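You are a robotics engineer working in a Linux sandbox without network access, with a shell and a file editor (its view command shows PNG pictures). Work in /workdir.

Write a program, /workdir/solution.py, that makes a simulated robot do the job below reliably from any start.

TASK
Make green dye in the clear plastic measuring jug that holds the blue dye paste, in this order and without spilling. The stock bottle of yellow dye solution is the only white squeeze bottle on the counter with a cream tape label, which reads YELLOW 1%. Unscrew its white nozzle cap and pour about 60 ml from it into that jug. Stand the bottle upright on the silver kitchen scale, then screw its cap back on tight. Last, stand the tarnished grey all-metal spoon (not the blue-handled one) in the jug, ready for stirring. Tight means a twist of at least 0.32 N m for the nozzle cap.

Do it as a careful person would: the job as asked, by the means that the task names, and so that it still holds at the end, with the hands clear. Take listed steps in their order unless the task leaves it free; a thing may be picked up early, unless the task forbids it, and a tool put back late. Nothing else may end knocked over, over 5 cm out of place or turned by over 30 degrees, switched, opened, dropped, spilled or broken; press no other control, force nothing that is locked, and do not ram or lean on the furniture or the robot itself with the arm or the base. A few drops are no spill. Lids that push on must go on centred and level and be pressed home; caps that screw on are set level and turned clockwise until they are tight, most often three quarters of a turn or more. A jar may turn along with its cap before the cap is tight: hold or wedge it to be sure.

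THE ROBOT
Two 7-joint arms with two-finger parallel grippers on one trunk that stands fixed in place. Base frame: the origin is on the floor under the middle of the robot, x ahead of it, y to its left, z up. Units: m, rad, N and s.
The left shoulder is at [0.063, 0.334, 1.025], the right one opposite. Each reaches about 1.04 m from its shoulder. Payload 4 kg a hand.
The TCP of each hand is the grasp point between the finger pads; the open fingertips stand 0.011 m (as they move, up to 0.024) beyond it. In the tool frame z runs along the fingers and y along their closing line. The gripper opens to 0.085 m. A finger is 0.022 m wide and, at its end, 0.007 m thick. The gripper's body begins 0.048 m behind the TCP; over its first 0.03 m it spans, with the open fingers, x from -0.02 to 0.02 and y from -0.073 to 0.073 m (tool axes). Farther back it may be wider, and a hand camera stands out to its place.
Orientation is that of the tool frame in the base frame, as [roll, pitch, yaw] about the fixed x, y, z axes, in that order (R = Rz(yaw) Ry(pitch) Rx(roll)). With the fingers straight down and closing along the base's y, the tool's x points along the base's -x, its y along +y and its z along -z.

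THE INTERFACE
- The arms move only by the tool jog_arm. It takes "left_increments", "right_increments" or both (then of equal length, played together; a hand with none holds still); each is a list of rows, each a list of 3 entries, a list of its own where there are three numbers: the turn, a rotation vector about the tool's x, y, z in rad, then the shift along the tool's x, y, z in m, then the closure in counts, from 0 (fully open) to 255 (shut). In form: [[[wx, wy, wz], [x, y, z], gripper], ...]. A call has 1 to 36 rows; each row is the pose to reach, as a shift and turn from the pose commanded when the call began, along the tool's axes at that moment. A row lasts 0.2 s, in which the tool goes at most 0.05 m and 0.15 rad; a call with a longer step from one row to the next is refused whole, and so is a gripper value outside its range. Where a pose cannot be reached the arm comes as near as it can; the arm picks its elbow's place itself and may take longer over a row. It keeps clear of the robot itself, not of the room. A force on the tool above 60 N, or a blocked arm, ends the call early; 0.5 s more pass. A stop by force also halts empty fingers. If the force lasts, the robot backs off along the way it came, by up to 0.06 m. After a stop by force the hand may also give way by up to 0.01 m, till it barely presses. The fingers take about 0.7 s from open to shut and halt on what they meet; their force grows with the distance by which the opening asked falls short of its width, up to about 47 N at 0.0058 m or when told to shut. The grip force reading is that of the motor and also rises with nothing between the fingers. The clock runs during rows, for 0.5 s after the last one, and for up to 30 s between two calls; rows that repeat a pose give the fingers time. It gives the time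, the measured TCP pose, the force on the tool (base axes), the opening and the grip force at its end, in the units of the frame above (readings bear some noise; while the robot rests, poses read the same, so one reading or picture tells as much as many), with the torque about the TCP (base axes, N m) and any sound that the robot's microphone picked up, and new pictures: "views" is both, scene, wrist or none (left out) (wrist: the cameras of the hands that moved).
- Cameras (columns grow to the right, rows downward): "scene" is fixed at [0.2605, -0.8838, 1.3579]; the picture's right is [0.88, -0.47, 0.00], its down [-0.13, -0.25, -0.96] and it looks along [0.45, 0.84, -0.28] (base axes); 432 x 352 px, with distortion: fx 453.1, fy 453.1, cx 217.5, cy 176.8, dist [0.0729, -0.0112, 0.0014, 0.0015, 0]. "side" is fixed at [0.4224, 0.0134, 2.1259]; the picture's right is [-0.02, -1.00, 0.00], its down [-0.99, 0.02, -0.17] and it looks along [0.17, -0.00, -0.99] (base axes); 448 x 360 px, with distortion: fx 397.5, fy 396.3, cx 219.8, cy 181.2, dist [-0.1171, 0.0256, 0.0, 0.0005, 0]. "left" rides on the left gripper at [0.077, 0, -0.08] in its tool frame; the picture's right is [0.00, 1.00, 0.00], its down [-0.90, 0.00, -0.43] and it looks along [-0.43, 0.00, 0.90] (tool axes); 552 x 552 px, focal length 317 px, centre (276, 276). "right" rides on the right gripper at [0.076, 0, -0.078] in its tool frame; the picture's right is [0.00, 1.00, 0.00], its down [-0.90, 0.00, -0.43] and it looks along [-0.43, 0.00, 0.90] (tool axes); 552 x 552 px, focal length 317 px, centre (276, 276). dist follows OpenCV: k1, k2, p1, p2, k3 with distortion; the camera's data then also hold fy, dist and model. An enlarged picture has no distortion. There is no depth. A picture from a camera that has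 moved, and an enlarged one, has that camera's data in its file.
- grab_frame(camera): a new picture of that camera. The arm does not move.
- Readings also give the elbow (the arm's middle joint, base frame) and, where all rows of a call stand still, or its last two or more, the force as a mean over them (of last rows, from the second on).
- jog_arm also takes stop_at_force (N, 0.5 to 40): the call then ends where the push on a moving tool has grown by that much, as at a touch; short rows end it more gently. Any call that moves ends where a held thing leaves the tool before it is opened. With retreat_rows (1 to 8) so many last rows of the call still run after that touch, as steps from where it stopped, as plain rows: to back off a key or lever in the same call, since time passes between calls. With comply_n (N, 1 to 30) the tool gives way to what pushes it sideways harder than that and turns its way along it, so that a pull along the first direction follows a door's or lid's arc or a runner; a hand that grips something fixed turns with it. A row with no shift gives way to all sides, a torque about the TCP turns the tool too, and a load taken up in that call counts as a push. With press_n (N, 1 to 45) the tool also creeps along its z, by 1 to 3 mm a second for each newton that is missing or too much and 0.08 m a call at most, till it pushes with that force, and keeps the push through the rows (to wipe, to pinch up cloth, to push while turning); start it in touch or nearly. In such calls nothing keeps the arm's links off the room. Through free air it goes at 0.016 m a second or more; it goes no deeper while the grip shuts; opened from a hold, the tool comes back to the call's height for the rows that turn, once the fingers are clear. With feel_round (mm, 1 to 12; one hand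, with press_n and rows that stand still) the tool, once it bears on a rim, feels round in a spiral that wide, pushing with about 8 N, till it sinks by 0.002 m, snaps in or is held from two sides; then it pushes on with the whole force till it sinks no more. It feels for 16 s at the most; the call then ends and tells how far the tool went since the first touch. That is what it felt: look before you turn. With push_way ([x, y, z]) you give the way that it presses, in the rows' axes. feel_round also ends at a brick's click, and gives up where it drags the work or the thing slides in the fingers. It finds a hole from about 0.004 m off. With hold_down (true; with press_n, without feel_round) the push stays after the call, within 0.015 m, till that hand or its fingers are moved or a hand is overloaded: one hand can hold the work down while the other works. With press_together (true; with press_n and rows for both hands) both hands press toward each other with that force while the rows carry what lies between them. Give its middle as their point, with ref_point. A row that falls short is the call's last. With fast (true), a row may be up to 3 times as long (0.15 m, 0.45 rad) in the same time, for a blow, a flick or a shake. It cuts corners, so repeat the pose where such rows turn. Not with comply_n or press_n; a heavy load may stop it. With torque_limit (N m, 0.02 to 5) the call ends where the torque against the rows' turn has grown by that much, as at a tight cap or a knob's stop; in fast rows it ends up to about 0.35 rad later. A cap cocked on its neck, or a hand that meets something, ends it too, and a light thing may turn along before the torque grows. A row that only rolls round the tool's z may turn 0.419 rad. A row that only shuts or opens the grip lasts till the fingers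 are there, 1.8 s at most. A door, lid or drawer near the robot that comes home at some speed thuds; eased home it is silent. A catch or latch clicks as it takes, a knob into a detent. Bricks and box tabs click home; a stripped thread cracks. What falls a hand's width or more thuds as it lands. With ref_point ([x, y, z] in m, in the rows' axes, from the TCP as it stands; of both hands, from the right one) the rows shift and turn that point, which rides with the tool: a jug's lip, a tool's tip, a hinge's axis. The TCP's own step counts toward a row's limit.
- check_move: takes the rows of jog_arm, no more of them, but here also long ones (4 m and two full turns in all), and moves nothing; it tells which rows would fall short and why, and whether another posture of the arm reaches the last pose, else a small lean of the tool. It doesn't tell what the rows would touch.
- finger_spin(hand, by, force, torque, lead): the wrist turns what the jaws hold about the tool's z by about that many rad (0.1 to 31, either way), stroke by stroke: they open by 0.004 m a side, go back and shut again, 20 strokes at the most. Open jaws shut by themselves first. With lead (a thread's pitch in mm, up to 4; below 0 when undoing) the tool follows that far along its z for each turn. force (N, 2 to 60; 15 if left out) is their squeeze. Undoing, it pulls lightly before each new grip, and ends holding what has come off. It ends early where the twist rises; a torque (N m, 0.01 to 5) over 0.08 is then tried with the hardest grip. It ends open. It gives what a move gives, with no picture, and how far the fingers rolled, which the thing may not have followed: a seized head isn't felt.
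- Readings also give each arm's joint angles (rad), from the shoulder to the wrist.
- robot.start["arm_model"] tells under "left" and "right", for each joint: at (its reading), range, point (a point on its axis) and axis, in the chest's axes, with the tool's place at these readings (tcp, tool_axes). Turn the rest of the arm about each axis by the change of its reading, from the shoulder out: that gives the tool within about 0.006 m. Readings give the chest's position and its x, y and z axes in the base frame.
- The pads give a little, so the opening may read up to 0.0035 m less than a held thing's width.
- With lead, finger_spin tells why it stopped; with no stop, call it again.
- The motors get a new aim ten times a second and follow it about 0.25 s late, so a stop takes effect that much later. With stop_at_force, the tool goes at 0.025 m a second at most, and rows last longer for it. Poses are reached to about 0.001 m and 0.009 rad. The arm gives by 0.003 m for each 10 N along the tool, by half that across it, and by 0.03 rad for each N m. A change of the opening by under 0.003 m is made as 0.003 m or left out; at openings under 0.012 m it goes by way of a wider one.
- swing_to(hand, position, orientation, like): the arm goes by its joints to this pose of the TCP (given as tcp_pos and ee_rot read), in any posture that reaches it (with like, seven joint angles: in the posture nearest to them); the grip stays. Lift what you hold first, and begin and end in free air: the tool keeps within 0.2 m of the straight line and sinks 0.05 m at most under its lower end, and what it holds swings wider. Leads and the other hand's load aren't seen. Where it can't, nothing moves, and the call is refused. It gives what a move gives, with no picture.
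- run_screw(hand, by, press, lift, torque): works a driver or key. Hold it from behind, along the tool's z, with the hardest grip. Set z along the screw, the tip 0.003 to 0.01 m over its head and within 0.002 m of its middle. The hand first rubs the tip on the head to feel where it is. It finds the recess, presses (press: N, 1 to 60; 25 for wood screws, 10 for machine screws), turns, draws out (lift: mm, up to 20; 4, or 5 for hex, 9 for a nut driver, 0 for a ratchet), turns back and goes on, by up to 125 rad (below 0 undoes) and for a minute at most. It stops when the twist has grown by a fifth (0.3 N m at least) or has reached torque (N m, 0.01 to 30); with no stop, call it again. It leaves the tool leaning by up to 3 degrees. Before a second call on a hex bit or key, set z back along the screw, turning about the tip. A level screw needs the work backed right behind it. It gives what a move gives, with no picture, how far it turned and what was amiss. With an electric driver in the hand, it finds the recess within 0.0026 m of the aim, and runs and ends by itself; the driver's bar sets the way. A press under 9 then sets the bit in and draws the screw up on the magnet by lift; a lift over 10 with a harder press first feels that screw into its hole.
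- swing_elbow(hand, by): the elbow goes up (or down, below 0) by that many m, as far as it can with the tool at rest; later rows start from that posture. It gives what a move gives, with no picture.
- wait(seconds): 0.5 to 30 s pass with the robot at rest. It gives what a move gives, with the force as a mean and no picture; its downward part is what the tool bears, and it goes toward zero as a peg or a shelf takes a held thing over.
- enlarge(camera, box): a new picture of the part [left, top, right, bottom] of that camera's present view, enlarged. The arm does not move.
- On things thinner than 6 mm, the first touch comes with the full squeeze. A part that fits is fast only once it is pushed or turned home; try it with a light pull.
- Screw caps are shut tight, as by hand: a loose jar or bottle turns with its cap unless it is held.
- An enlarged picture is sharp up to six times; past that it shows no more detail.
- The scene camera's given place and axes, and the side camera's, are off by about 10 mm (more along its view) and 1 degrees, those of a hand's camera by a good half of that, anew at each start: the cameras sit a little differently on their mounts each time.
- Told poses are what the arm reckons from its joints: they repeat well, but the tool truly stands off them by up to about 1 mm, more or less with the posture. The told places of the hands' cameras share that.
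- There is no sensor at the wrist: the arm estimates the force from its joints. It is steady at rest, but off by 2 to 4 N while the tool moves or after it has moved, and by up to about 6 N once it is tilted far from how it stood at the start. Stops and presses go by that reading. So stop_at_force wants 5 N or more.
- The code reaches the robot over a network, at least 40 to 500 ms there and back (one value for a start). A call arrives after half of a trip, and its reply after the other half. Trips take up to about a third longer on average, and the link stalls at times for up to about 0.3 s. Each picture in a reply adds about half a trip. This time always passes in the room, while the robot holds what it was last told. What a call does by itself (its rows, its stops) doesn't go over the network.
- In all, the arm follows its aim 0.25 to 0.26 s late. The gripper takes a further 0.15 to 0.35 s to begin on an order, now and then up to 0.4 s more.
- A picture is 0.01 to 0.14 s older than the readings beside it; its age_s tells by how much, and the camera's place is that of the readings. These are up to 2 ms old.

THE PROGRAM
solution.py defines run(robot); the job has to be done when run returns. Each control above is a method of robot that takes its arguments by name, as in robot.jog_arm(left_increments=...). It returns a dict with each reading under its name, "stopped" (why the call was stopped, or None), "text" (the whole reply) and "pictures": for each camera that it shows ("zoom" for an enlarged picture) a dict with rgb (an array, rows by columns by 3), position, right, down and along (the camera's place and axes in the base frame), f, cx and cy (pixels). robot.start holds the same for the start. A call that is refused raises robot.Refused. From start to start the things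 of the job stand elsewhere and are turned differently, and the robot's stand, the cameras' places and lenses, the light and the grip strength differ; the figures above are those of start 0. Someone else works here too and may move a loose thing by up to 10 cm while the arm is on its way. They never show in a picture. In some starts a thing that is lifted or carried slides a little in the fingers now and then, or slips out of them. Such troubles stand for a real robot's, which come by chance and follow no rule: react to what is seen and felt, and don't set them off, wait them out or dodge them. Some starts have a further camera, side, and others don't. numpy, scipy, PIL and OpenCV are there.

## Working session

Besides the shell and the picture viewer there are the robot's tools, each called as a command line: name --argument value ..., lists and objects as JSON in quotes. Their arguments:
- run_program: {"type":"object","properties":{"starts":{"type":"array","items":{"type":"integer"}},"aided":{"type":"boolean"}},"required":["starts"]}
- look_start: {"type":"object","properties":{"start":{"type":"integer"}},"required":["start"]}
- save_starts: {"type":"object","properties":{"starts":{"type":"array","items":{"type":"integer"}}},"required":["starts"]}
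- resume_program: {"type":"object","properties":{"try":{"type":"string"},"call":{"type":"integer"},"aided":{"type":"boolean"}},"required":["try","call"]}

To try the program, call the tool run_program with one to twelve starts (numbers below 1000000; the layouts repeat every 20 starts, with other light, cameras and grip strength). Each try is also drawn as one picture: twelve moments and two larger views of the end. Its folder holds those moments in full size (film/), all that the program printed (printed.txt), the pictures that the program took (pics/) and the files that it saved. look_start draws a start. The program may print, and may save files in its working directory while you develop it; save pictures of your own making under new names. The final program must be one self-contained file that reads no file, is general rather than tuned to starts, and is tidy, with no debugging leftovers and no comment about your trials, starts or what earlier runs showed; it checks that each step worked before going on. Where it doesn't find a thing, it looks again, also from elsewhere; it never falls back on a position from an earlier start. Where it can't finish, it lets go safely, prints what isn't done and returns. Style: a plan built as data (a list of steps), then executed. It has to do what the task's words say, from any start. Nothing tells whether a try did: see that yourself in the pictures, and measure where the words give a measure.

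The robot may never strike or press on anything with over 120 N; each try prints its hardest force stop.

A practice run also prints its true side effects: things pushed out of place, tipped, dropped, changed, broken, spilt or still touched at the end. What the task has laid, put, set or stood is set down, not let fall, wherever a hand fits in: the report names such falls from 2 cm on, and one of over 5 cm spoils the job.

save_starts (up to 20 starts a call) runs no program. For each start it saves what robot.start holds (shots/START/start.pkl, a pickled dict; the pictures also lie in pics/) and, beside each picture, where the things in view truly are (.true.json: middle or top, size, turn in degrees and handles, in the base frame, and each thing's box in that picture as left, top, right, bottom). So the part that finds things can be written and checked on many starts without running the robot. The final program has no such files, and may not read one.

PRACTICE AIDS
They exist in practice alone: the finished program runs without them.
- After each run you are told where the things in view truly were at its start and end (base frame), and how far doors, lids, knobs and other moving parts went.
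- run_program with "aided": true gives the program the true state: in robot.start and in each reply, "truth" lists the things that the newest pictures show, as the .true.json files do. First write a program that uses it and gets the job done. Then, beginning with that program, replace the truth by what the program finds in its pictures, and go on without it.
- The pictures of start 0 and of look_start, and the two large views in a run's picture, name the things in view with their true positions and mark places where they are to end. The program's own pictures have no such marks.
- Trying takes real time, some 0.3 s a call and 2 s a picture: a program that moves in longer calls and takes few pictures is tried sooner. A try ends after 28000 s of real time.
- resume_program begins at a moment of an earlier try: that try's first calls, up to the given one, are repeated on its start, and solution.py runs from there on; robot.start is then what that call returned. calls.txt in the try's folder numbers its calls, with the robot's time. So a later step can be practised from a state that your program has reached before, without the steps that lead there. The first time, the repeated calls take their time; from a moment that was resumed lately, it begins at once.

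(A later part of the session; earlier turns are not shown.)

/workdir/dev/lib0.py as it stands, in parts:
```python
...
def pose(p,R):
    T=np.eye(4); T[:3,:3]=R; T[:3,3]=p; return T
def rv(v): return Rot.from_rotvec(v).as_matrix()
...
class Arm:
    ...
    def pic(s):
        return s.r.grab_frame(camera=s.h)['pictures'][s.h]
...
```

View /workdir/m.png

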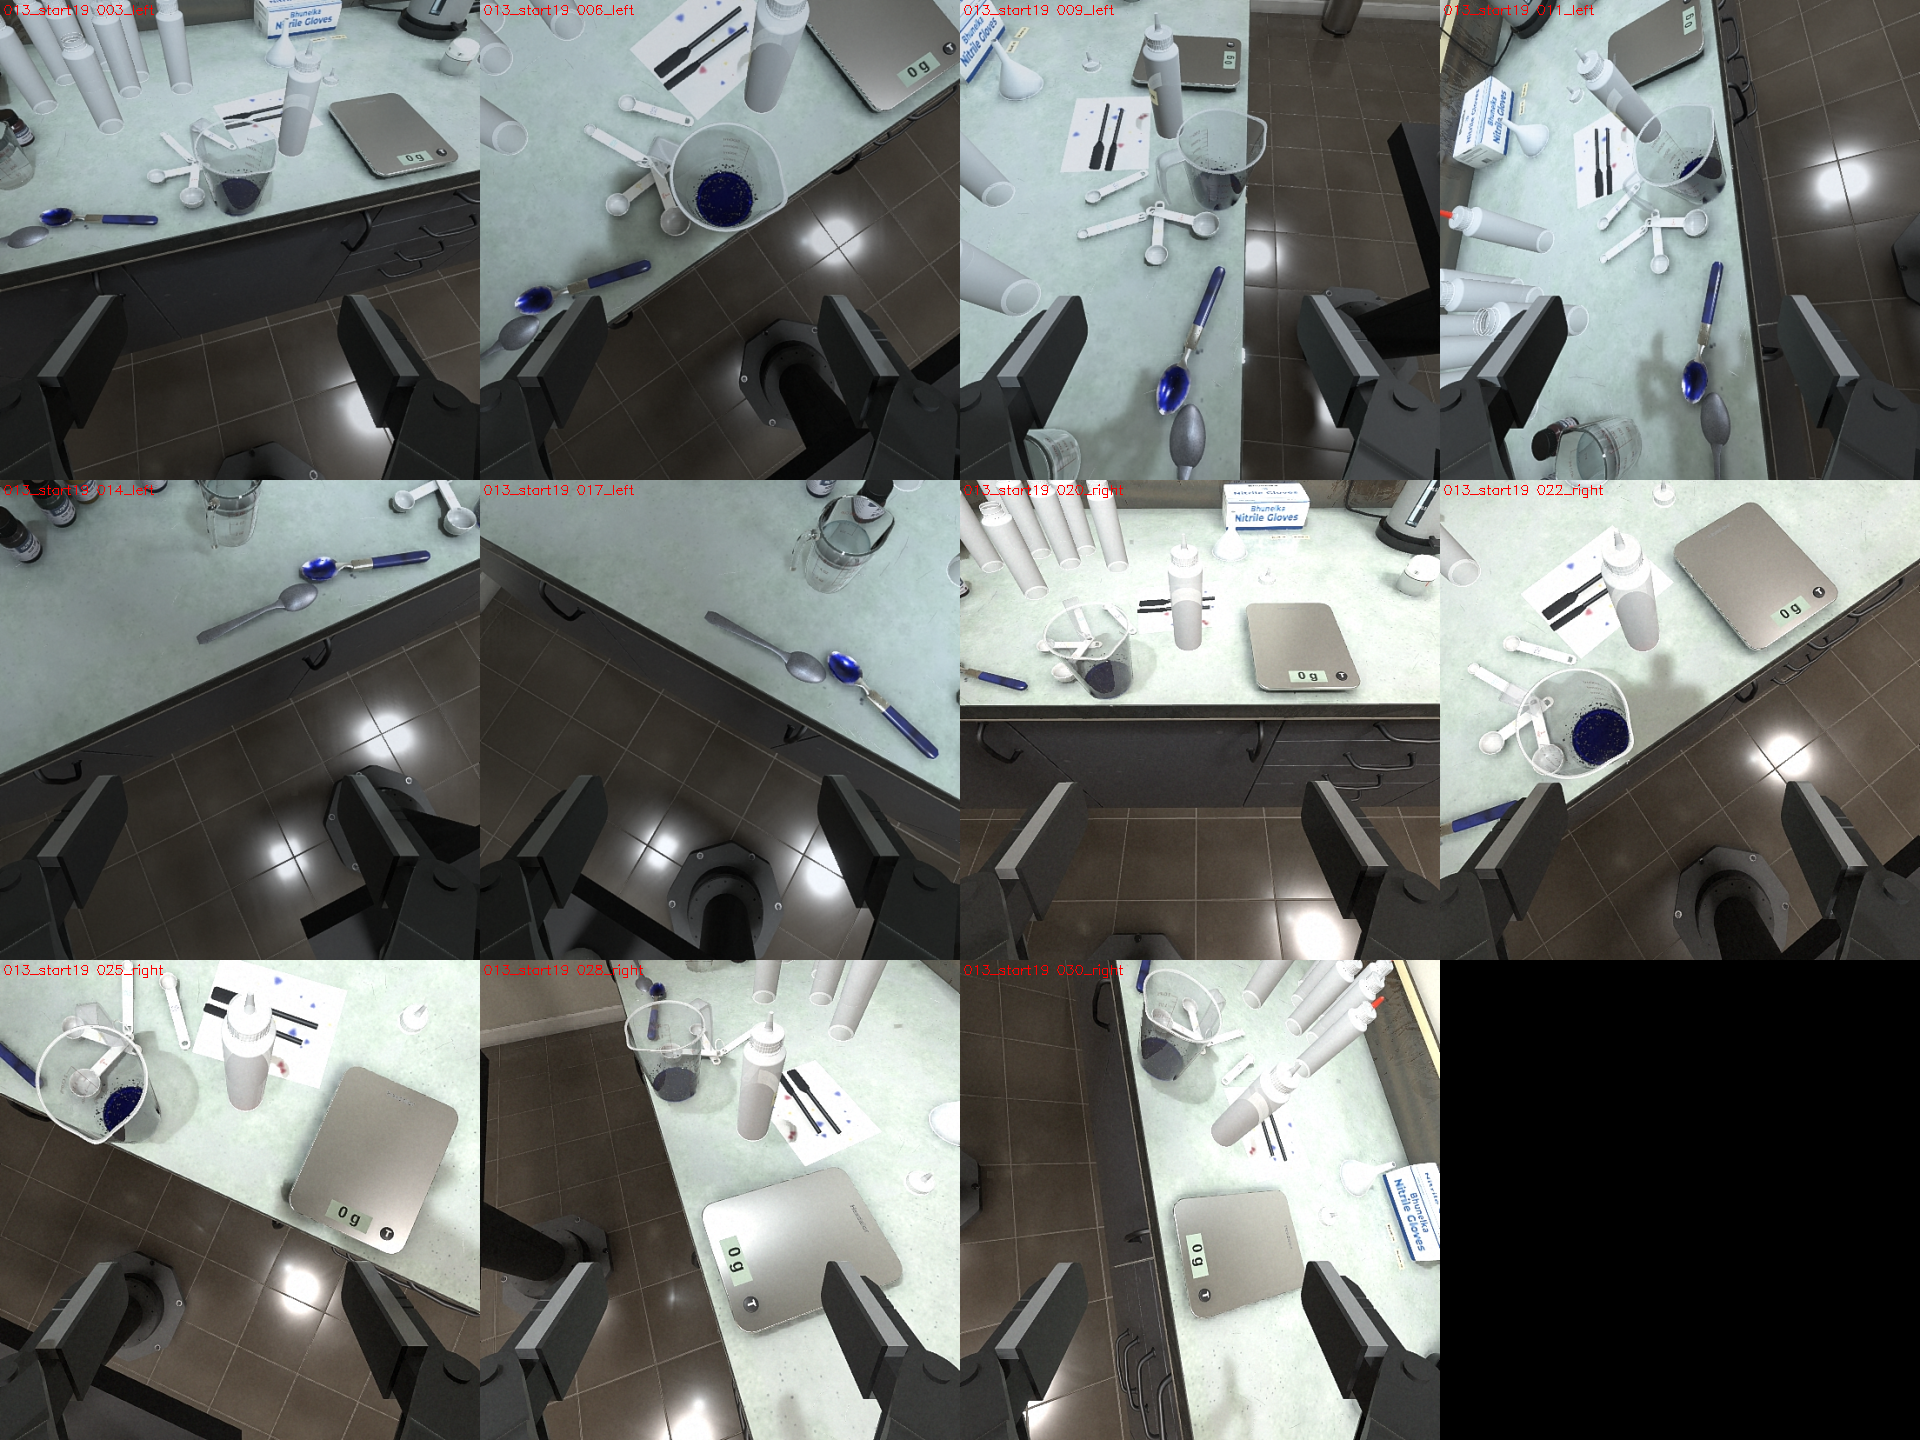

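```bash
cd /workdir; cat > dev/cal.py <<'E'
import sys; sys.path.insert(0,'/workdir/dev')
from kin import *
import glob,time
from scipy.optimize import least_squares
np.set_printoptions(precision=4,suppress=True,linewidth=170)
class Shot:
    def __init__(s,pic,hand,fix=None):
        s.rgb=np.asarray(pic['rgb']); s.hand=hand; s.f=pic['f']; s.c=np.array([pic['cx'],pic['cy']])
        s.told=pose(pic['position'],Rot.from_matrix(np.column_stack([pic['right'],pic['down'],pic['along']])).as_matrix())
        s.T=s.told if fix is None else s.told@fix
    def project(s,P):
        Q=(np.asarray(P)-s.T[:3,3])@s.T[:3,:3]
        return Q[...,:2]/np.maximum(Q[...,2:],1e-4)*s.f+s.c
    def rays(s,uv):
        v=np.c_[(np.asarray(uv).reshape(-1,2)-s.c)/s.f,np.ones(len(np.asarray(uv).reshape(-1,2)))]
        return v/np.linalg.norm(v,axis=1)[:,None]
def features(sh):
    g=cv2.cvtColor(sh.rgb,cv2.COLOR_RGB2GRAY)
    mask=np.full(g.shape,255,np.uint8); mask[330:,:135]=0; mask[330:,-170:]=0; mask[490:]=0
    kp,des=cv2.SIFT_create(1500,contrastThreshold=0.02,enable_precise_upscale=True).detectAndCompute(g,mask)
    des=np.sqrt(des/(des.sum(1,keepdims=True)+1e-9))
    return sh.rays([k.pt for k in kp]),des
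def gap(Ta,ra,Tb,rb):
    """angular misfit of ray pairs and their ranges"""
    a=ra@Ta[:3,:3].T; b=rb@Tb[:3,:3].T; t=Tb[:3,3]-Ta[:3,3]
    n=np.cross(a,b); nn=np.linalg.norm(n,axis=-1)+1e-9
    sa=(np.cross(t,b)*n).sum(-1)/nn**2; sb=(np.cross(t,a)*n).sum(-1)/nn**2
    return (n@t)/nn/np.hypot(sa,sb),sa,sb
def mount(x): return pose(x[:3],rv(x[3:]))
def calibrate(shots,verbose=False):
    F=[features(s) for s in shots]; pairs=[]
    for i in range(len(shots)):
        for j in range(i):
            S=F[i][1]@F[j][1].T
            o=np.argsort(-S,axis=1)[:,:2]; r=np.arange(len(S))
            d=np.sqrt(np.maximum(2-2*S[r[:,None],o],0))
            ok=(d[:,0]<0.8*d[:,1])&(S.argmax(0)[o[:,0]]==r)
            ra,rb=F[i][0][ok],F[j][0][o[ok,0]]
            e,sa,sb=gap(shots[i].told,ra,shots[j].told,rb)
            k=(abs(e)<0.04)&(sa>0.15)&(sb>0.15)&(sa<2)&(sb<2)
            if k.sum()>=3: pairs.append((i,j,ra[k],rb[k]))
    def res(x,scale):
        M={'left':mount(x[:6]),'right':mount(x[6:])}
        T=[s.told@M[s.hand] for s in shots]
        e=np.concatenate([gap(T[i],a,T[j],b)[0] for i,j,a,b in pairs])/scale
        return e
    x=np.zeros(12); sig=np.tile([.005]*3+[.01]*3,2)
    for scale in (0.01,0.004,0.002,0.0015):
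        def f(x):
            e=res(x,scale); return np.r_[np.sign(e)*np.sqrt(np.log1p(e*e)),x/sig]
        sol=least_squares(f,x,x_scale=sig); x=sol.x
    e=res(x,1)
    if verbose:
        print(' n',len(e),'inl',(abs(e)<0.003).sum(),'med px',np.median(abs(e))*317*1.41,'sd',np.sqrt(np.diag(np.linalg.inv(sol.jac.T@sol.jac)))*1000)
        print('  ',[(i,j,len(a)) for i,j,a,b in pairs])
    return {'left':mount(x[:6]),'right':mount(x[6:])},x
def load(f):
    D=pickle.load(open(f,'rb')); shots=[Shot(c,h) for h,T,c,tr in D['views']]
    tr={}
    for v in D['views']: tr.update({t['name']:t for t in v[3] or []})
    return D,shots,tr
if __name__=='__main__':
    for f in sys.argv[1:]:
        D,shots,tr=load(f); t=time.time()
        M,x=calibrate(shots,True); print(f,x*1000,time.time()-t)
        for h in M:
            M2,x2=calibrate([s for s in shots if s.hand==h]); print('   alone',h,x2*1000)
E
python dev/cal.py runs/013_start*/survey.pkl
```

```text
 n 645 inl 479 med px 0.38332320412161536 sd [0.4035 0.5014 0.5103 0.9187 0.6299 0.8736 0.4254 0.4797 0.6454 0.8408 0.7519 1.0096]
   [(1, 0, 12), (2, 0, 15), (2, 1, 13), (3, 0, 36), (3, 1, 14), (3, 2, 48), (4, 2, 5), (4, 3, 7), (5, 2, 8), (5, 3, 12), (5, 4, 29), (6, 0, 40), (6, 1, 10), (6, 2, 6), (6, 3, 20), (6, 5, 3), (7, 0, 13), (7, 1, 27), (7, 2, 15), (7, 3, 12), (7, 6, 7), (8, 0, 5), (8, 1, 21), (8, 2, 8), (8, 3, 12), (8, 6, 5), (8, 7, 25), (9, 1, 15), (9, 2, 9), (9, 3, 5), (9, 4, 3), (9, 6, 7), (9, 7, 13), (9, 8, 17), (10, 0, 21), (10, 1, 16), (10, 2, 5), (10, 3, 15), (10, 4, 3), (10, 6, 39), (10, 7, 8), (10, 8, 16), (10, 9, 25)]
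runs/013_start19/survey.pkl [3.0192 1.5957 3.798  3.5363 1.3027 2.0518 2.6542 0.5718 6.1728 7.7094 1.9271 4.1448] 1.699526071548462
   alone left [3.183  1.1381 5.4866 2.004  1.8144 3.2195 0.     0.     0.     0.     0.     0.    ]
   alone right [0.     0.     0.     0.     0.     0.     1.9456 1.2836 1.3464 8.0522 3.4049 8.6077]
 n 856 inl 633 med px 0.44953240807704586 sd [0.3613 0.5501 0.8118 0.8719 0.5632 0.7956 0.3865 0.4498 0.8977 0.7315 0.6836 0.9409]
   [(1, 0, 16), (2, 0, 16), (2, 1, 26), (3, 0, 47), (3, 1, 29), (3, 2, 63), (4, 0, 3), (4, 2, 5), (4, 3, 11), (5, 1, 3), (5, 3, 7), (5, 4, 32), (6, 0, 57), (6, 1, 17), (6, 2, 12), (6, 3, 29), (6, 5, 3), (7, 0, 11), (7, 1, 46), (7, 2, 22), (7, 3, 24), (7, 6, 16), (8, 0, 6), (8, 1, 20), (8, 2, 13), (8, 3, 10), (8, 5, 5), (8, 6, 10), (8, 7, 32), (9, 0, 4), (9, 1, 12), (9, 2, 7), (9, 3, 6), (9, 4, 4), (9, 6, 8), (9, 7, 11), (9, 8, 25), (10, 0, 26), (10, 1, 19), (10, 2, 10), (10, 3, 20), (10, 4, 3), (10, 6, 48), (10, 7, 23), (10, 8, 19), (10, 9, 20)]
runs/013_start2/survey.pkl [ 1.5369 -1.7567 -6.5544  3.4796 -8.1691 -4.9116 -0.2419  4.3377  1.1268  0.0724 -0.7315 -4.9887] 1.8671233654022217
   alone left [ 0.2554 -2.305  -7.0445  0.6388 -5.5062 -1.2913  0.      0.      0.      0.      0.      0.    ]
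   alone right [ 0.      0.      0.      0.      0.      0.     -1.5638  5.0105 -2.1072  0.9806  1.2521  0.7993]
 n 1519 inl 1166 med px 0.44390611159979065 sd [0.2993 0.3847 0.4236 0.7954 0.5146 0.6391 0.3344 0.2896 0.4863 0.6025 0.6378 0.7807]
   [(1, 0, 20), (2, 0, 29), (2, 1, 44), (3, 0, 72), (3, 1, 48), (3, 2, 115), (4, 2, 20), (4, 3, 15), (5, 2, 10), (5, 3, 4), (5, 4, 58), (6, 0, 75), (6, 1, 14), (6, 2, 16), (6, 3, 33), (7, 0, 19), (7, 1, 50), (7, 2, 31), (7, 3, 25), (7, 6, 14), (8, 0, 21), (8, 1, 51), (8, 2, 44), (8, 3, 30), (8, 6, 26), (8, 7, 68), (9, 0, 14), (9, 1, 34), (9, 2, 22), (9, 3, 15), (9, 5, 3), (9, 6, 16), (9, 7, 45), (9, 8, 58), (10, 0, 39), (10, 1, 29), (10, 2, 30), (10, 3, 33), (10, 6, 90), (10, 7, 34), (10, 8, 54), (10, 9, 51)]
runs/013_start4/survey.pkl [ 4.8039 -6.4279 -4.0956 -5.4394  0.8592 11.0427 -6.0527  3.0908  3.5312 10.9349 -5.4139  2.4887] 2.22519588470459
   alone left [ 4.5823 -6.2773 -6.2064 -5.286   0.9691  9.1585  0.      0.      0.      0.      0.      0.    ]
   alone right [ 0.      0.      0.      0.      0.      0.     -5.4609  3.477   3.5428 10.9217 -6.0228 -2.8995]
 n 1333 inl 1090 med px 0.30161712536220275 sd [0.3101 0.3977 0.5076 0.7378 0.5266 0.5736 0.3424 0.3177 0.5503 0.6075 0.6237 0.7484]
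   [(1, 0, 23), (2, 0, 22), (2, 1, 29), (3, 0, 46), (3, 1, 25), (3, 2, 63), (4, 0, 5), (4, 2, 12), (4, 3, 12), (5, 0, 3), (5, 1, 8), (5, 2, 9), (5, 3, 10), (5, 4, 27), (6, 0, 85), (6, 1, 23), (6, 2, 21), (6, 3, 40), (6, 5, 4), (7, 0, 25), (7, 1, 59), (7, 2, 25), (7, 3, 28), (7, 6, 32), (8, 0, 18), (8, 1, 55), (8, 2, 30), (8, 3, 21), (8, 6, 21), (8, 7, 61), (9, 0, 8), (9, 1, 28), (9, 2, 23), (9, 3, 15), (9, 6, 18), (9, 7, 32), (9, 8, 59), (10, 0, 34), (10, 1, 23), (10, 2, 22), (10, 3, 35), (10, 4, 3), (10, 6, 65), (10, 7, 35), (10, 8, 38), (10, 9, 53)]
runs/013_start7/survey.pkl [  1.5701   0.9831 -11.4391  -0.0614   2.0614  -6.9753   0.9262  -2.2863   5.5334  -1.5639   2.9433   0.1524] 2.7183895111083984
   alone left [ 0.7122 -0.8702 -7.847  -2.4131  3.6974 -5.6816  0.      0.      0.      0.      0.      0.    ]
   alone right [  0.       0.       0.       0.       0.       0.       2.5101  -2.2112   6.0182  -1.2067   1.7605 -12.4354]
```

```bash
cd /workdir; cat > dev/cal2.py <<'E'
from cal import *
def gaps(T,I,J,ra,rb):
    a=np.einsum('nij,nj->ni',T[I,:3,:3],ra); b=np.einsum('nij,nj->ni',T[J,:3,:3],rb); t=T[J,:3,3]-T[I,:3,3]
    n=np.cross(a,b); nn=np.linalg.norm(n,axis=-1)+1e-9
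    sa=(np.cross(t,b)*n).sum(-1)/nn**2; sb=(np.cross(t,a)*n).sum(-1)/nn**2
    return (n*t).sum(-1)/nn/np.hypot(sa,sb),sa,sb,T[I,:3,3]+a*sa[:,None]
def mounts(x):
    x=np.reshape(x,(-1,6)); M=np.tile(np.eye(4),(len(x),1,1)); M[:,:3,3]=x[:,:3]; M[:,:3,:3]=Rot.from_rotvec(x[:,3:]).as_matrix(); return M
def match(shots):
    F=[features(s) for s in shots]; out=[]
    for i in range(len(shots)):
        for j in range(i):
            S=F[i][1]@F[j][1].T
            o=np.argsort(-S,axis=1)[:,:2]; r=np.arange(len(S))
            d=np.sqrt(np.maximum(2-2*S[r[:,None],o],0))
            ok=(d[:,0]<0.8*d[:,1])&(S.argmax(0)[o[:,0]]==r)
            out.append(np.c_[np.tile([i,j],(ok.sum(),1)),F[i][0][ok],F[j][0][o[ok,0]]])
    m=np.vstack(out); I,J=m[:,:2].T.astype(int)
    e,sa,sb,_=gaps(np.array([s.told for s in shots]),I,J,m[:,2:5],m[:,5:])
    k=(abs(e)<0.04)&(np.minimum(sa,sb)>0.15)&(np.maximum(sa,sb)<2)
    return I[k],J[k],m[k,2:5],m[k,5:]
def solve(shots,m,sp=0.0006,sr=0.0015,sf=1e-6,sc=1e-6,verbose=True):
    I,J,ra,rb=m; told=np.array([s.told for s in shots]); H=np.array([s.hand=='right' for s in shots]).astype(int); n=len(shots)
    sig=np.r_[np.tile([.005]*3+[.008]*3,2),np.tile([sp]*3+[sr]*3,n),sf,sf]
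    def poses(x): return told@mounts(x[12:-2])@mounts(x[:12])[H]
    def fix(r,k):
        r=r*np.c_[np.ones((len(r),2)),1+k]; return r/np.linalg.norm(r,axis=1)[:,None]
    def res(x): return gaps(poses(x),I,J,fix(ra,x[-2:][H[I]]),fix(rb,x[-2:][H[J]]))
    x=np.zeros(len(sig))
    for scale in (0.01,0.005,0.003,0.002,0.0015,0.0015,0.0015,0.0015):
        e=res(x)[0]; Jm=np.array([(res(x+1e-3*s*u)[0]-e)/1e-3 for s,u in zip(sig,np.eye(len(sig)))]).T
        w=1/(scale**2+e*e)**2*scale**2
        Hs=Jm.T@(Jm*w[:,None])+np.eye(len(sig))
        x=x-sig*np.linalg.solve(Hs,Jm.T@(w*e)+x/sig)
    e,sa,sb,P=res(x); sd=np.sqrt(np.diag(np.linalg.inv(Hs)))*sig
    if verbose:
        k=abs(e)<0.003; z=P[k,2]; z=z[abs(z-0.9)<0.01]
        print('  x',np.round(x[:12]*1000,1),'f',np.round(x[-2:]*1000,1),'medpx %.3f'%(np.median(abs(e[k]))*448),'inl',k.sum(),'z %.4f %d'%(np.median(z),len(z)),'view rms',np.round(np.sqrt((x[12:-2].reshape(-1,6)**2).mean(0))*1000,1))
    return x,sd,poses(x)
if __name__=='__main__':
    for f in sys.argv[1:]:
        D,shots,tr=load(f); m=match(shots); print(f)
        solve(shots,m,1e-7,1e-7)
        x,sd,_=solve(shots,m); print('  sd',np.round(sd[:12]*1000,1))
        solve(shots,m,sf=0.01)
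        solve(shots,m,0.001,0.004)
E
python dev/cal2.py runs/013_start*/survey.pkl
```

```text
runs/013_start19/survey.pkl
  x [3.2 1.6 3.7 3.2 1.3 1.3 2.7 0.3 6.3 7.3 1.9 3.6] f [-0.  0.] medpx 0.223 inl 485 z 0.9015 277 view rms [0. 0. 0. 0. 0. 0.]
  x [3.1 1.5 3.4 3.3 1.  1.7 3.1 0.6 5.6 8.5 1.4 3.5] f [0. 0.] medpx 0.166 inl 482 z 0.9016 268 view rms [0.1 0.1 0.1 0.4 0.4 0.3]
  sd [0.7 0.8 1.5 1.6 1.4 1.7 0.7 0.8 1.6 1.6 1.3 1.9]
  x [3.1 1.6 2.2 3.6 1.  1.5 3.1 0.7 4.5 8.8 1.4 3.4] f [3.7 3.6] medpx 0.162 inl 484 z 0.9015 273 view rms [0.1 0.1 0.1 0.4 0.5 0.3]
  x [3.  1.6 2.3 3.5 0.4 1.9 3.2 0.6 4.2 8.3 1.3 3.2] f [0. 0.] medpx 0.158 inl 485 z 0.9025 260 view rms [0.2 0.1 0.2 0.9 0.9 0.5]
runs/013_start2/survey.pkl
  x [ 1.3 -2.5 -6.3  2.6 -7.9 -3.9 -0.8  3.8  2.5 -0.1  0.1 -3.5] f [-0.  0.] medpx 0.281 inl 639 z 0.9017 358 view rms [0. 0. 0. 0. 0. 0.]
  x [ 0.9 -1.9 -6.8  2.5 -7.9 -1.  -0.9  4.9  0.7  0.8  0.1 -2.5] f [0. 0.] medpx 0.173 inl 651 z 0.9015 370 view rms [0.1 0.1 0.1 0.5 0.6 0.4]
  sd [0.7 0.8 1.6 1.4 1.4 1.6 0.7 0.7 1.6 1.5 1.2 1.8]
  x [ 0.9 -2.  -6.8  2.5 -7.8 -1.1 -0.9  4.9  0.7  0.9  0.1 -2.6] f [0.4 0.7] medpx 0.174 inl 651 z 0.9015 369 view rms [0.1 0.1 0.1 0.5 0.6 0.4]
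  x [ 0.4 -1.7 -5.5  3.3 -5.5 -0.  -1.   4.8  1.3  0.3  0.1 -1.8] f [-0.  0.] medpx 0.176 inl 656 z 0.9013 368 view rms [0.2 0.3 0.3 0.8 1.4 0.7]
runs/013_start4/survey.pkl
  x [ 4.8 -6.4 -4.3 -5.4  0.9 11.4 -6.   3.2  3.3 10.8 -5.6  2.7] f [-0.  0.] medpx 0.302 inl 1169 z 0.9017 801 view rms [0. 0. 0. 0. 0. 0.]
  x [ 4.7 -5.7 -5.3 -4.9  1.6  9.4 -5.7  2.7  2.3  8.6 -5.4  0.9] f [-0.  0.] medpx 0.249 inl 1180 z 0.9014 805 view rms [0.2 0.2 0.1 0.4 0.4 0.3]
  sd [0.6 0.8 1.4 1.6 1.3 1.5 0.6 0.6 1.5 1.4 1.3 1.8]
  x [ 4.6 -5.8 -5.  -5.1  1.7  9.3 -5.7  2.8  1.1  8.9 -5.2  0.6] f [-0.7  2.7] medpx 0.251 inl 1182 z 0.9014 806 view rms [0.2 0.1 0.1 0.4 0.4 0.3]
  x [ 4.2 -5.6 -4.5 -4.3  2.8  9.3 -5.6  2.5  2.7  7.6 -5.1  1.3] f [-0.  0.] medpx 0.249 inl 1180 z 0.9010 804 view rms [0.3 0.2 0.2 0.9 0.8 0.6]
runs/013_start7/survey.pkl
  x [  1.5   0.3 -10.4  -0.5   2.   -6.1   1.   -2.7   6.6  -1.7   2.8   0.8] f [-0.  0.] medpx 0.226 inl 1097 z 0.9003 788 view rms [0. 0. 0. 0. 0. 0.]
  x [ 1.2 -0.3 -7.9 -1.   2.9 -5.8  0.7 -3.5  8.9 -2.4  1.9  1.3] f [-0.  0.] medpx 0.162 inl 1104 z 0.8999 809 view rms [0.1 0.1 0.2 0.6 0.4 0.3]
  sd [0.6 0.7 1.4 1.4 1.2 1.4 0.6 0.6 1.5 1.3 1.3 1.7]
  x [ 1.2 -0.3 -7.7 -0.9  3.  -5.8  0.8 -3.4  7.6 -2.2  1.9  1.1] f [0.1 2.8] medpx 0.162 inl 1104 z 0.8999 810 view rms [0.1 0.1 0.2 0.6 0.3 0.3]
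  x [ 1.2 -0.3 -7.9 -0.8  2.8 -5.5  0.9 -3.6  8.7 -2.1  1.4  0.9] f [-0.  0.] medpx 0.162 inl 1103 z 0.9003 811 view rms [0.2 0.2 0.2 0.9 0.7 0.5]
```

```bash
cd /workdir; cat > dev/data.py <<'E'
from cal2 import *
import os
def get(f):
    D,shots,tr=load(f); c=f.replace('survey.pkl','cal.pkl')
    if os.path.exists(c): x,T=pickle.load(open(c,'rb'))
    else:
        x,sd,T=solve(shots,match(shots),verbose=False); pickle.dump((x,T),open(c,'wb'))
    for s,t in zip(shots,T): s.T=t
    return shots,tr,x
def rect(sh,centre,yaw,w,h,res):
    u,v=np.meshgrid((np.arange(int(w/res))+0.5)*res-w/2,h/2-(np.arange(int(h/res))+0.5)*res)
    P=np.stack([u,v,0*u],-1)@rv([0,0,yaw]).T+centre
    uv=sh.project(P).astype(np.float32)
    return cv2.remap(sh.rgb,uv[...,0],uv[...,1],cv2.INTER_CUBIC)
def grid(im,res,step=0.01):
    h,w=im.shape[:2]; im=im.copy()
    for k in range(-20,21):
        x=int(w/2+k*step/res); y=int(h/2+k*step/res)
        if 0<=x<w: im[:6+6*(k%5==0),x]=(255,0,0); im[-6:,x]=(255,0,0)
        if 0<=y<h: im[y,:6+6*(k%5==0)]=(255,0,0); im[y,-6:]=(255,0,0)
    return im
E
cat > dev/t1.py <<'E'
from data import *
rows=[];rows2=[]
for f in sorted(glob.glob('/workdir/runs/013*/survey.pkl')):
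    shots,tr,x=get(f); t=tr['tarnished spoon']
    rows.append(np.hstack([grid(rect(shots[i],np.array(t['centre']),math.radians(t['yaw']),0.22,0.06,0.00025),0.00025) for i in (4,5)]))
    t=tr['kitchen scale pan']; j=tr['mixing jug']
    rows2.append(np.hstack([grid(rect(shots[i],np.array(t['top']),0,0.28,0.22,0.0006),0.0006) for i in (7,8)]+[grid(rect(shots[i],np.array(j['top'])+[0,0,dz],0,0.22,0.22,0.0006),0.0006) for i,dz in ((1,0.108),(1,0))]))
cv2.imwrite('/workdir/m.png',np.vstack(rows)[...,::-1]); cv2.imwrite('/workdir/m2.png',np.vstack(rows2)[...,::-1])
E
cd dev; python t1.py
```

```text
(no output)
```

View /workdir/m.png

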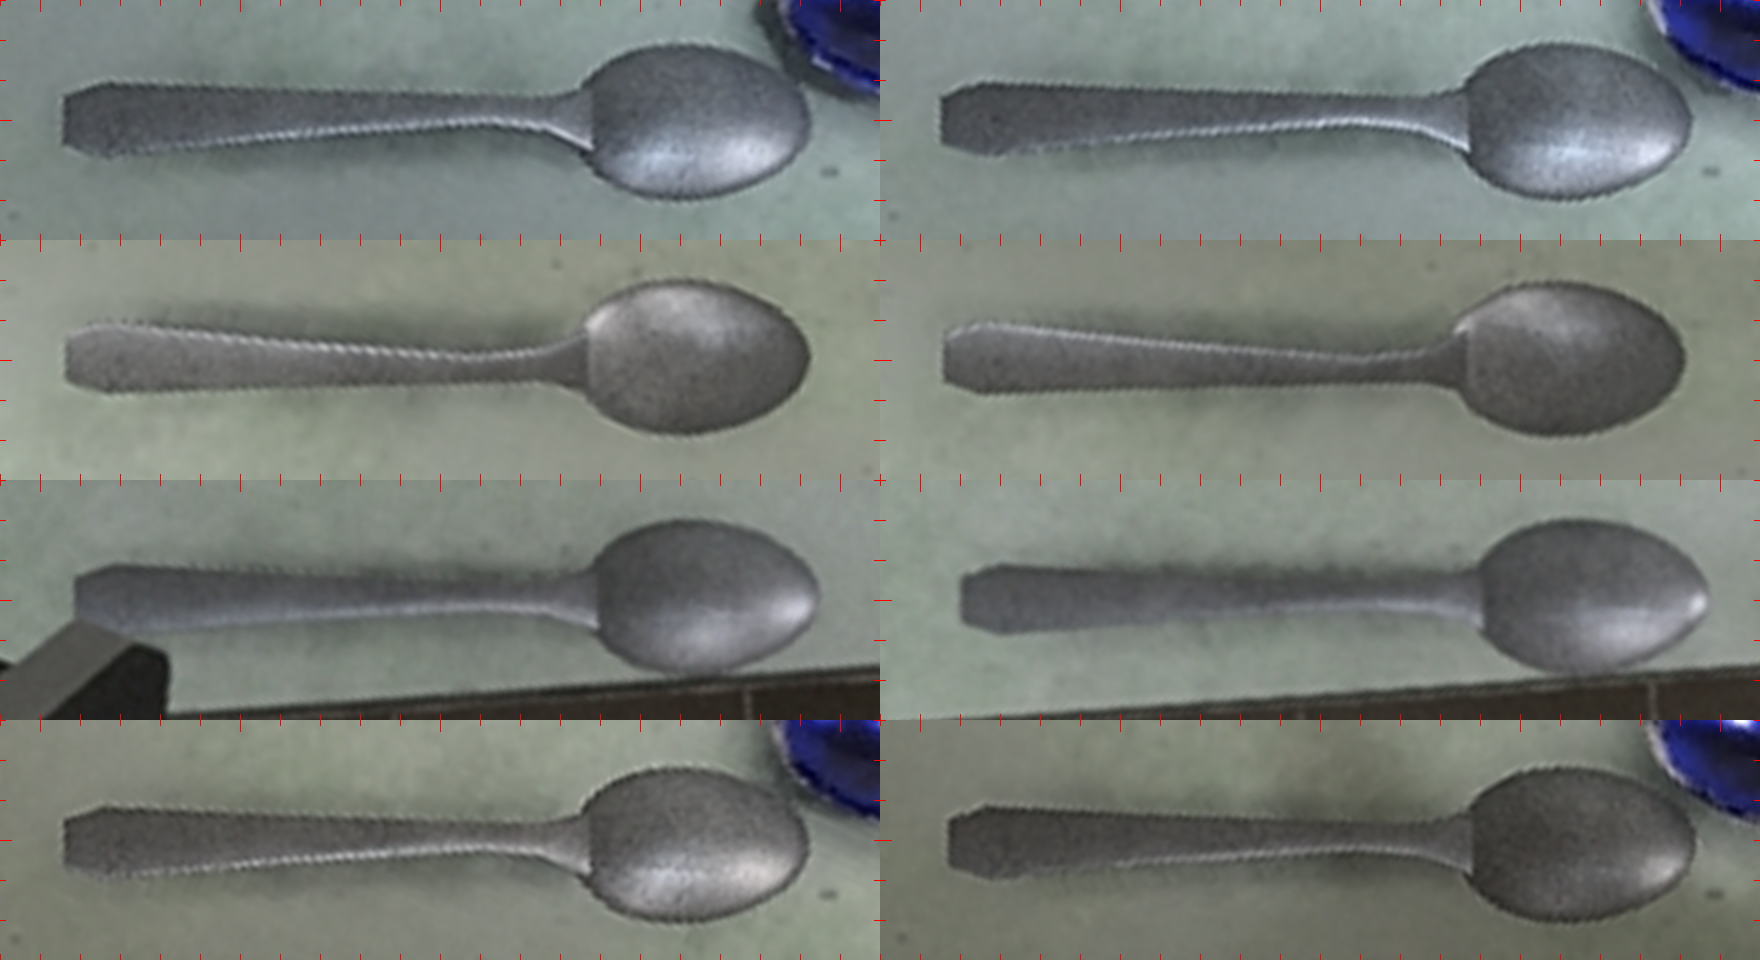

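View /workdir/m2.png

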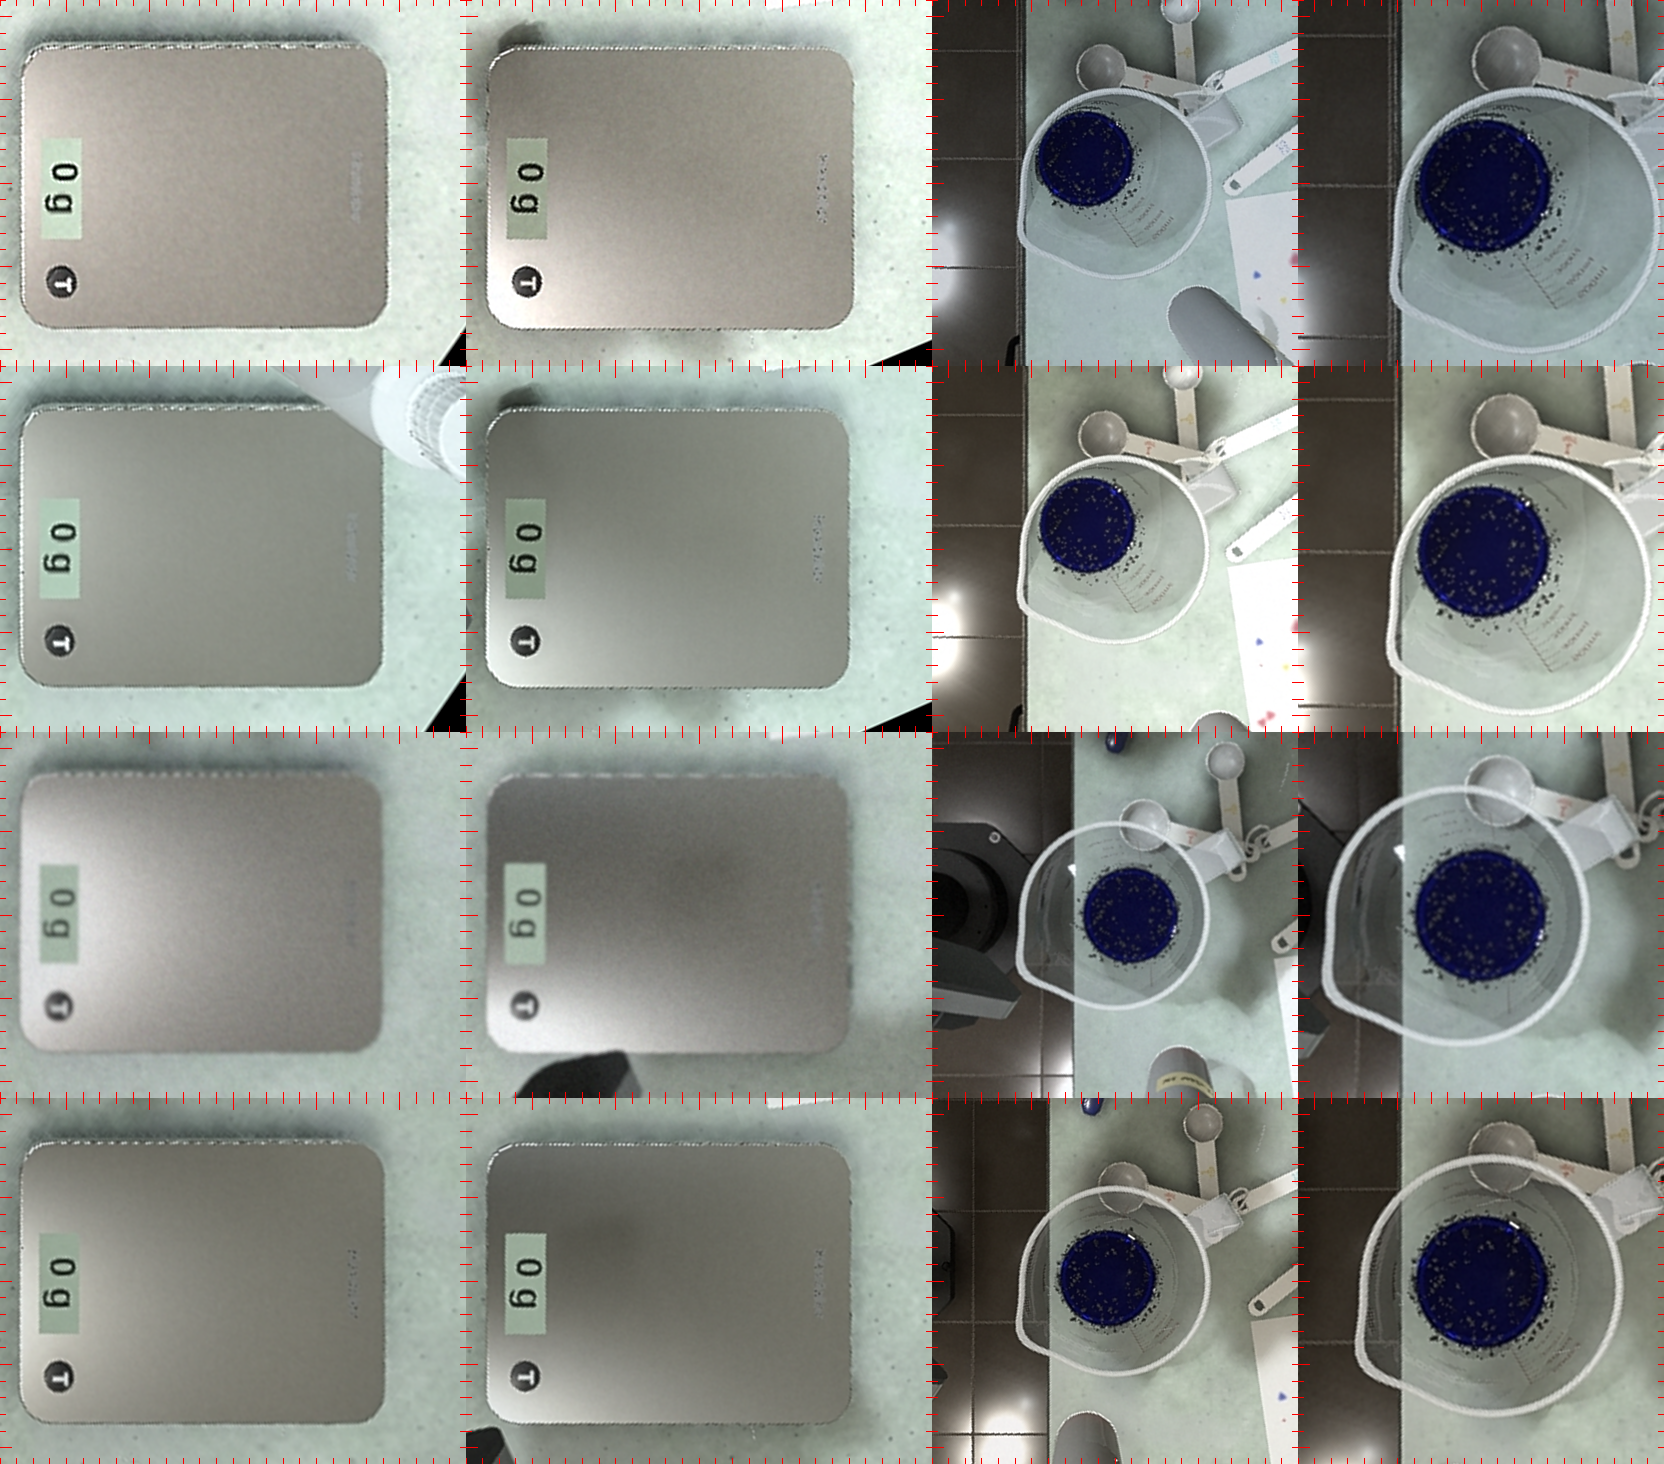

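```bash
cd /workdir/dev; cat >> data.py <<'E'
def side(sh,foot,w=0.09,h=0.21,res=0.0005):
    d=foot-sh.T[:3,3]; u=np.array([d[1],-d[0],0]); u/=np.linalg.norm(u)
    a,b=np.meshgrid((np.arange(int(w/res))+0.5)*res-w/2,h-0.02-(np.arange(int(h/res))+0.5)*res)
    uv=sh.project(foot+a[...,None]*u+b[...,None]*UP).astype(np.float32)
    return cv2.remap(sh.rgb,uv[...,0],uv[...,1],cv2.INTER_CUBIC)
E
cat > t1.py <<'E'
from data import *
rows=[]
for f in sorted(glob.glob('/workdir/runs/013*/survey.pkl')):
    shots,tr,x=get(f); t=tr['dye stock bottle']; foot=np.r_[t['centre'][:2],0.9]
    rows.append(np.hstack([side(shots[i],foot,h=0.22) for i in (0,1,2,3,6,7,8,9,10)]))
cv2.imwrite('/workdir/m.png',np.vstack(rows)[...,::-1])
E
python t1.py; cd ..; ls runs/005_start0/pics/*.png runs/004_start0/pics/*.png | tr '\n' ' '
```

```text
runs/004_start0/pics/000_left.png runs/004_start0/pics/000_right.png runs/004_start0/pics/000_scene.png runs/004_start0/pics/000_side.png runs/004_start0/pics/005_left.png runs/004_start0/pics/008_left.png runs/004_start0/pics/048_right.png runs/004_start0/pics/048_scene.png runs/004_start0/pics/049_left.png runs/005_start0/pics/056_right.png runs/005_start0/pics/056_scene.png runs/005_start0/pics/057_zoom.png runs/005_start0/pics/058_left.png runs/005_start0/pics/058_scene.png runs/005_start0/pics/060_zoom.png runs/005_start0/pics/062_zoom.png runs/005_start0/pics/065_zoom.png runs/005_start0/pics/067_zoom.png runs/005_start0/pics/069_zoom.png runs/005_start0/pics/072_zoom.png runs/005_start0/pics/074_zoom.png runs/005_start0/pics/076_zoom.png runs/005_start0/pics/078_zoom.png runs/005_start0/pics/081_zoom.png runs/005_start0/pics/083_zoom.png runs/005_start0/pics/086_zoom.png runs/005_start0/pics/088_zoom.png runs/005_start0/pics/090_zoom.png runs/005_start0/pics/092_zoom.png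 runs/005_start0/pics/095_zoom.png runs/005_start0/pics/097_zoom.png runs/005_start0/pics/099_zoom.png runs/005_start0/pics/100_left.png runs/005_start0/pics/100_scene.png runs/005_start0/pics/101_right.png 
```

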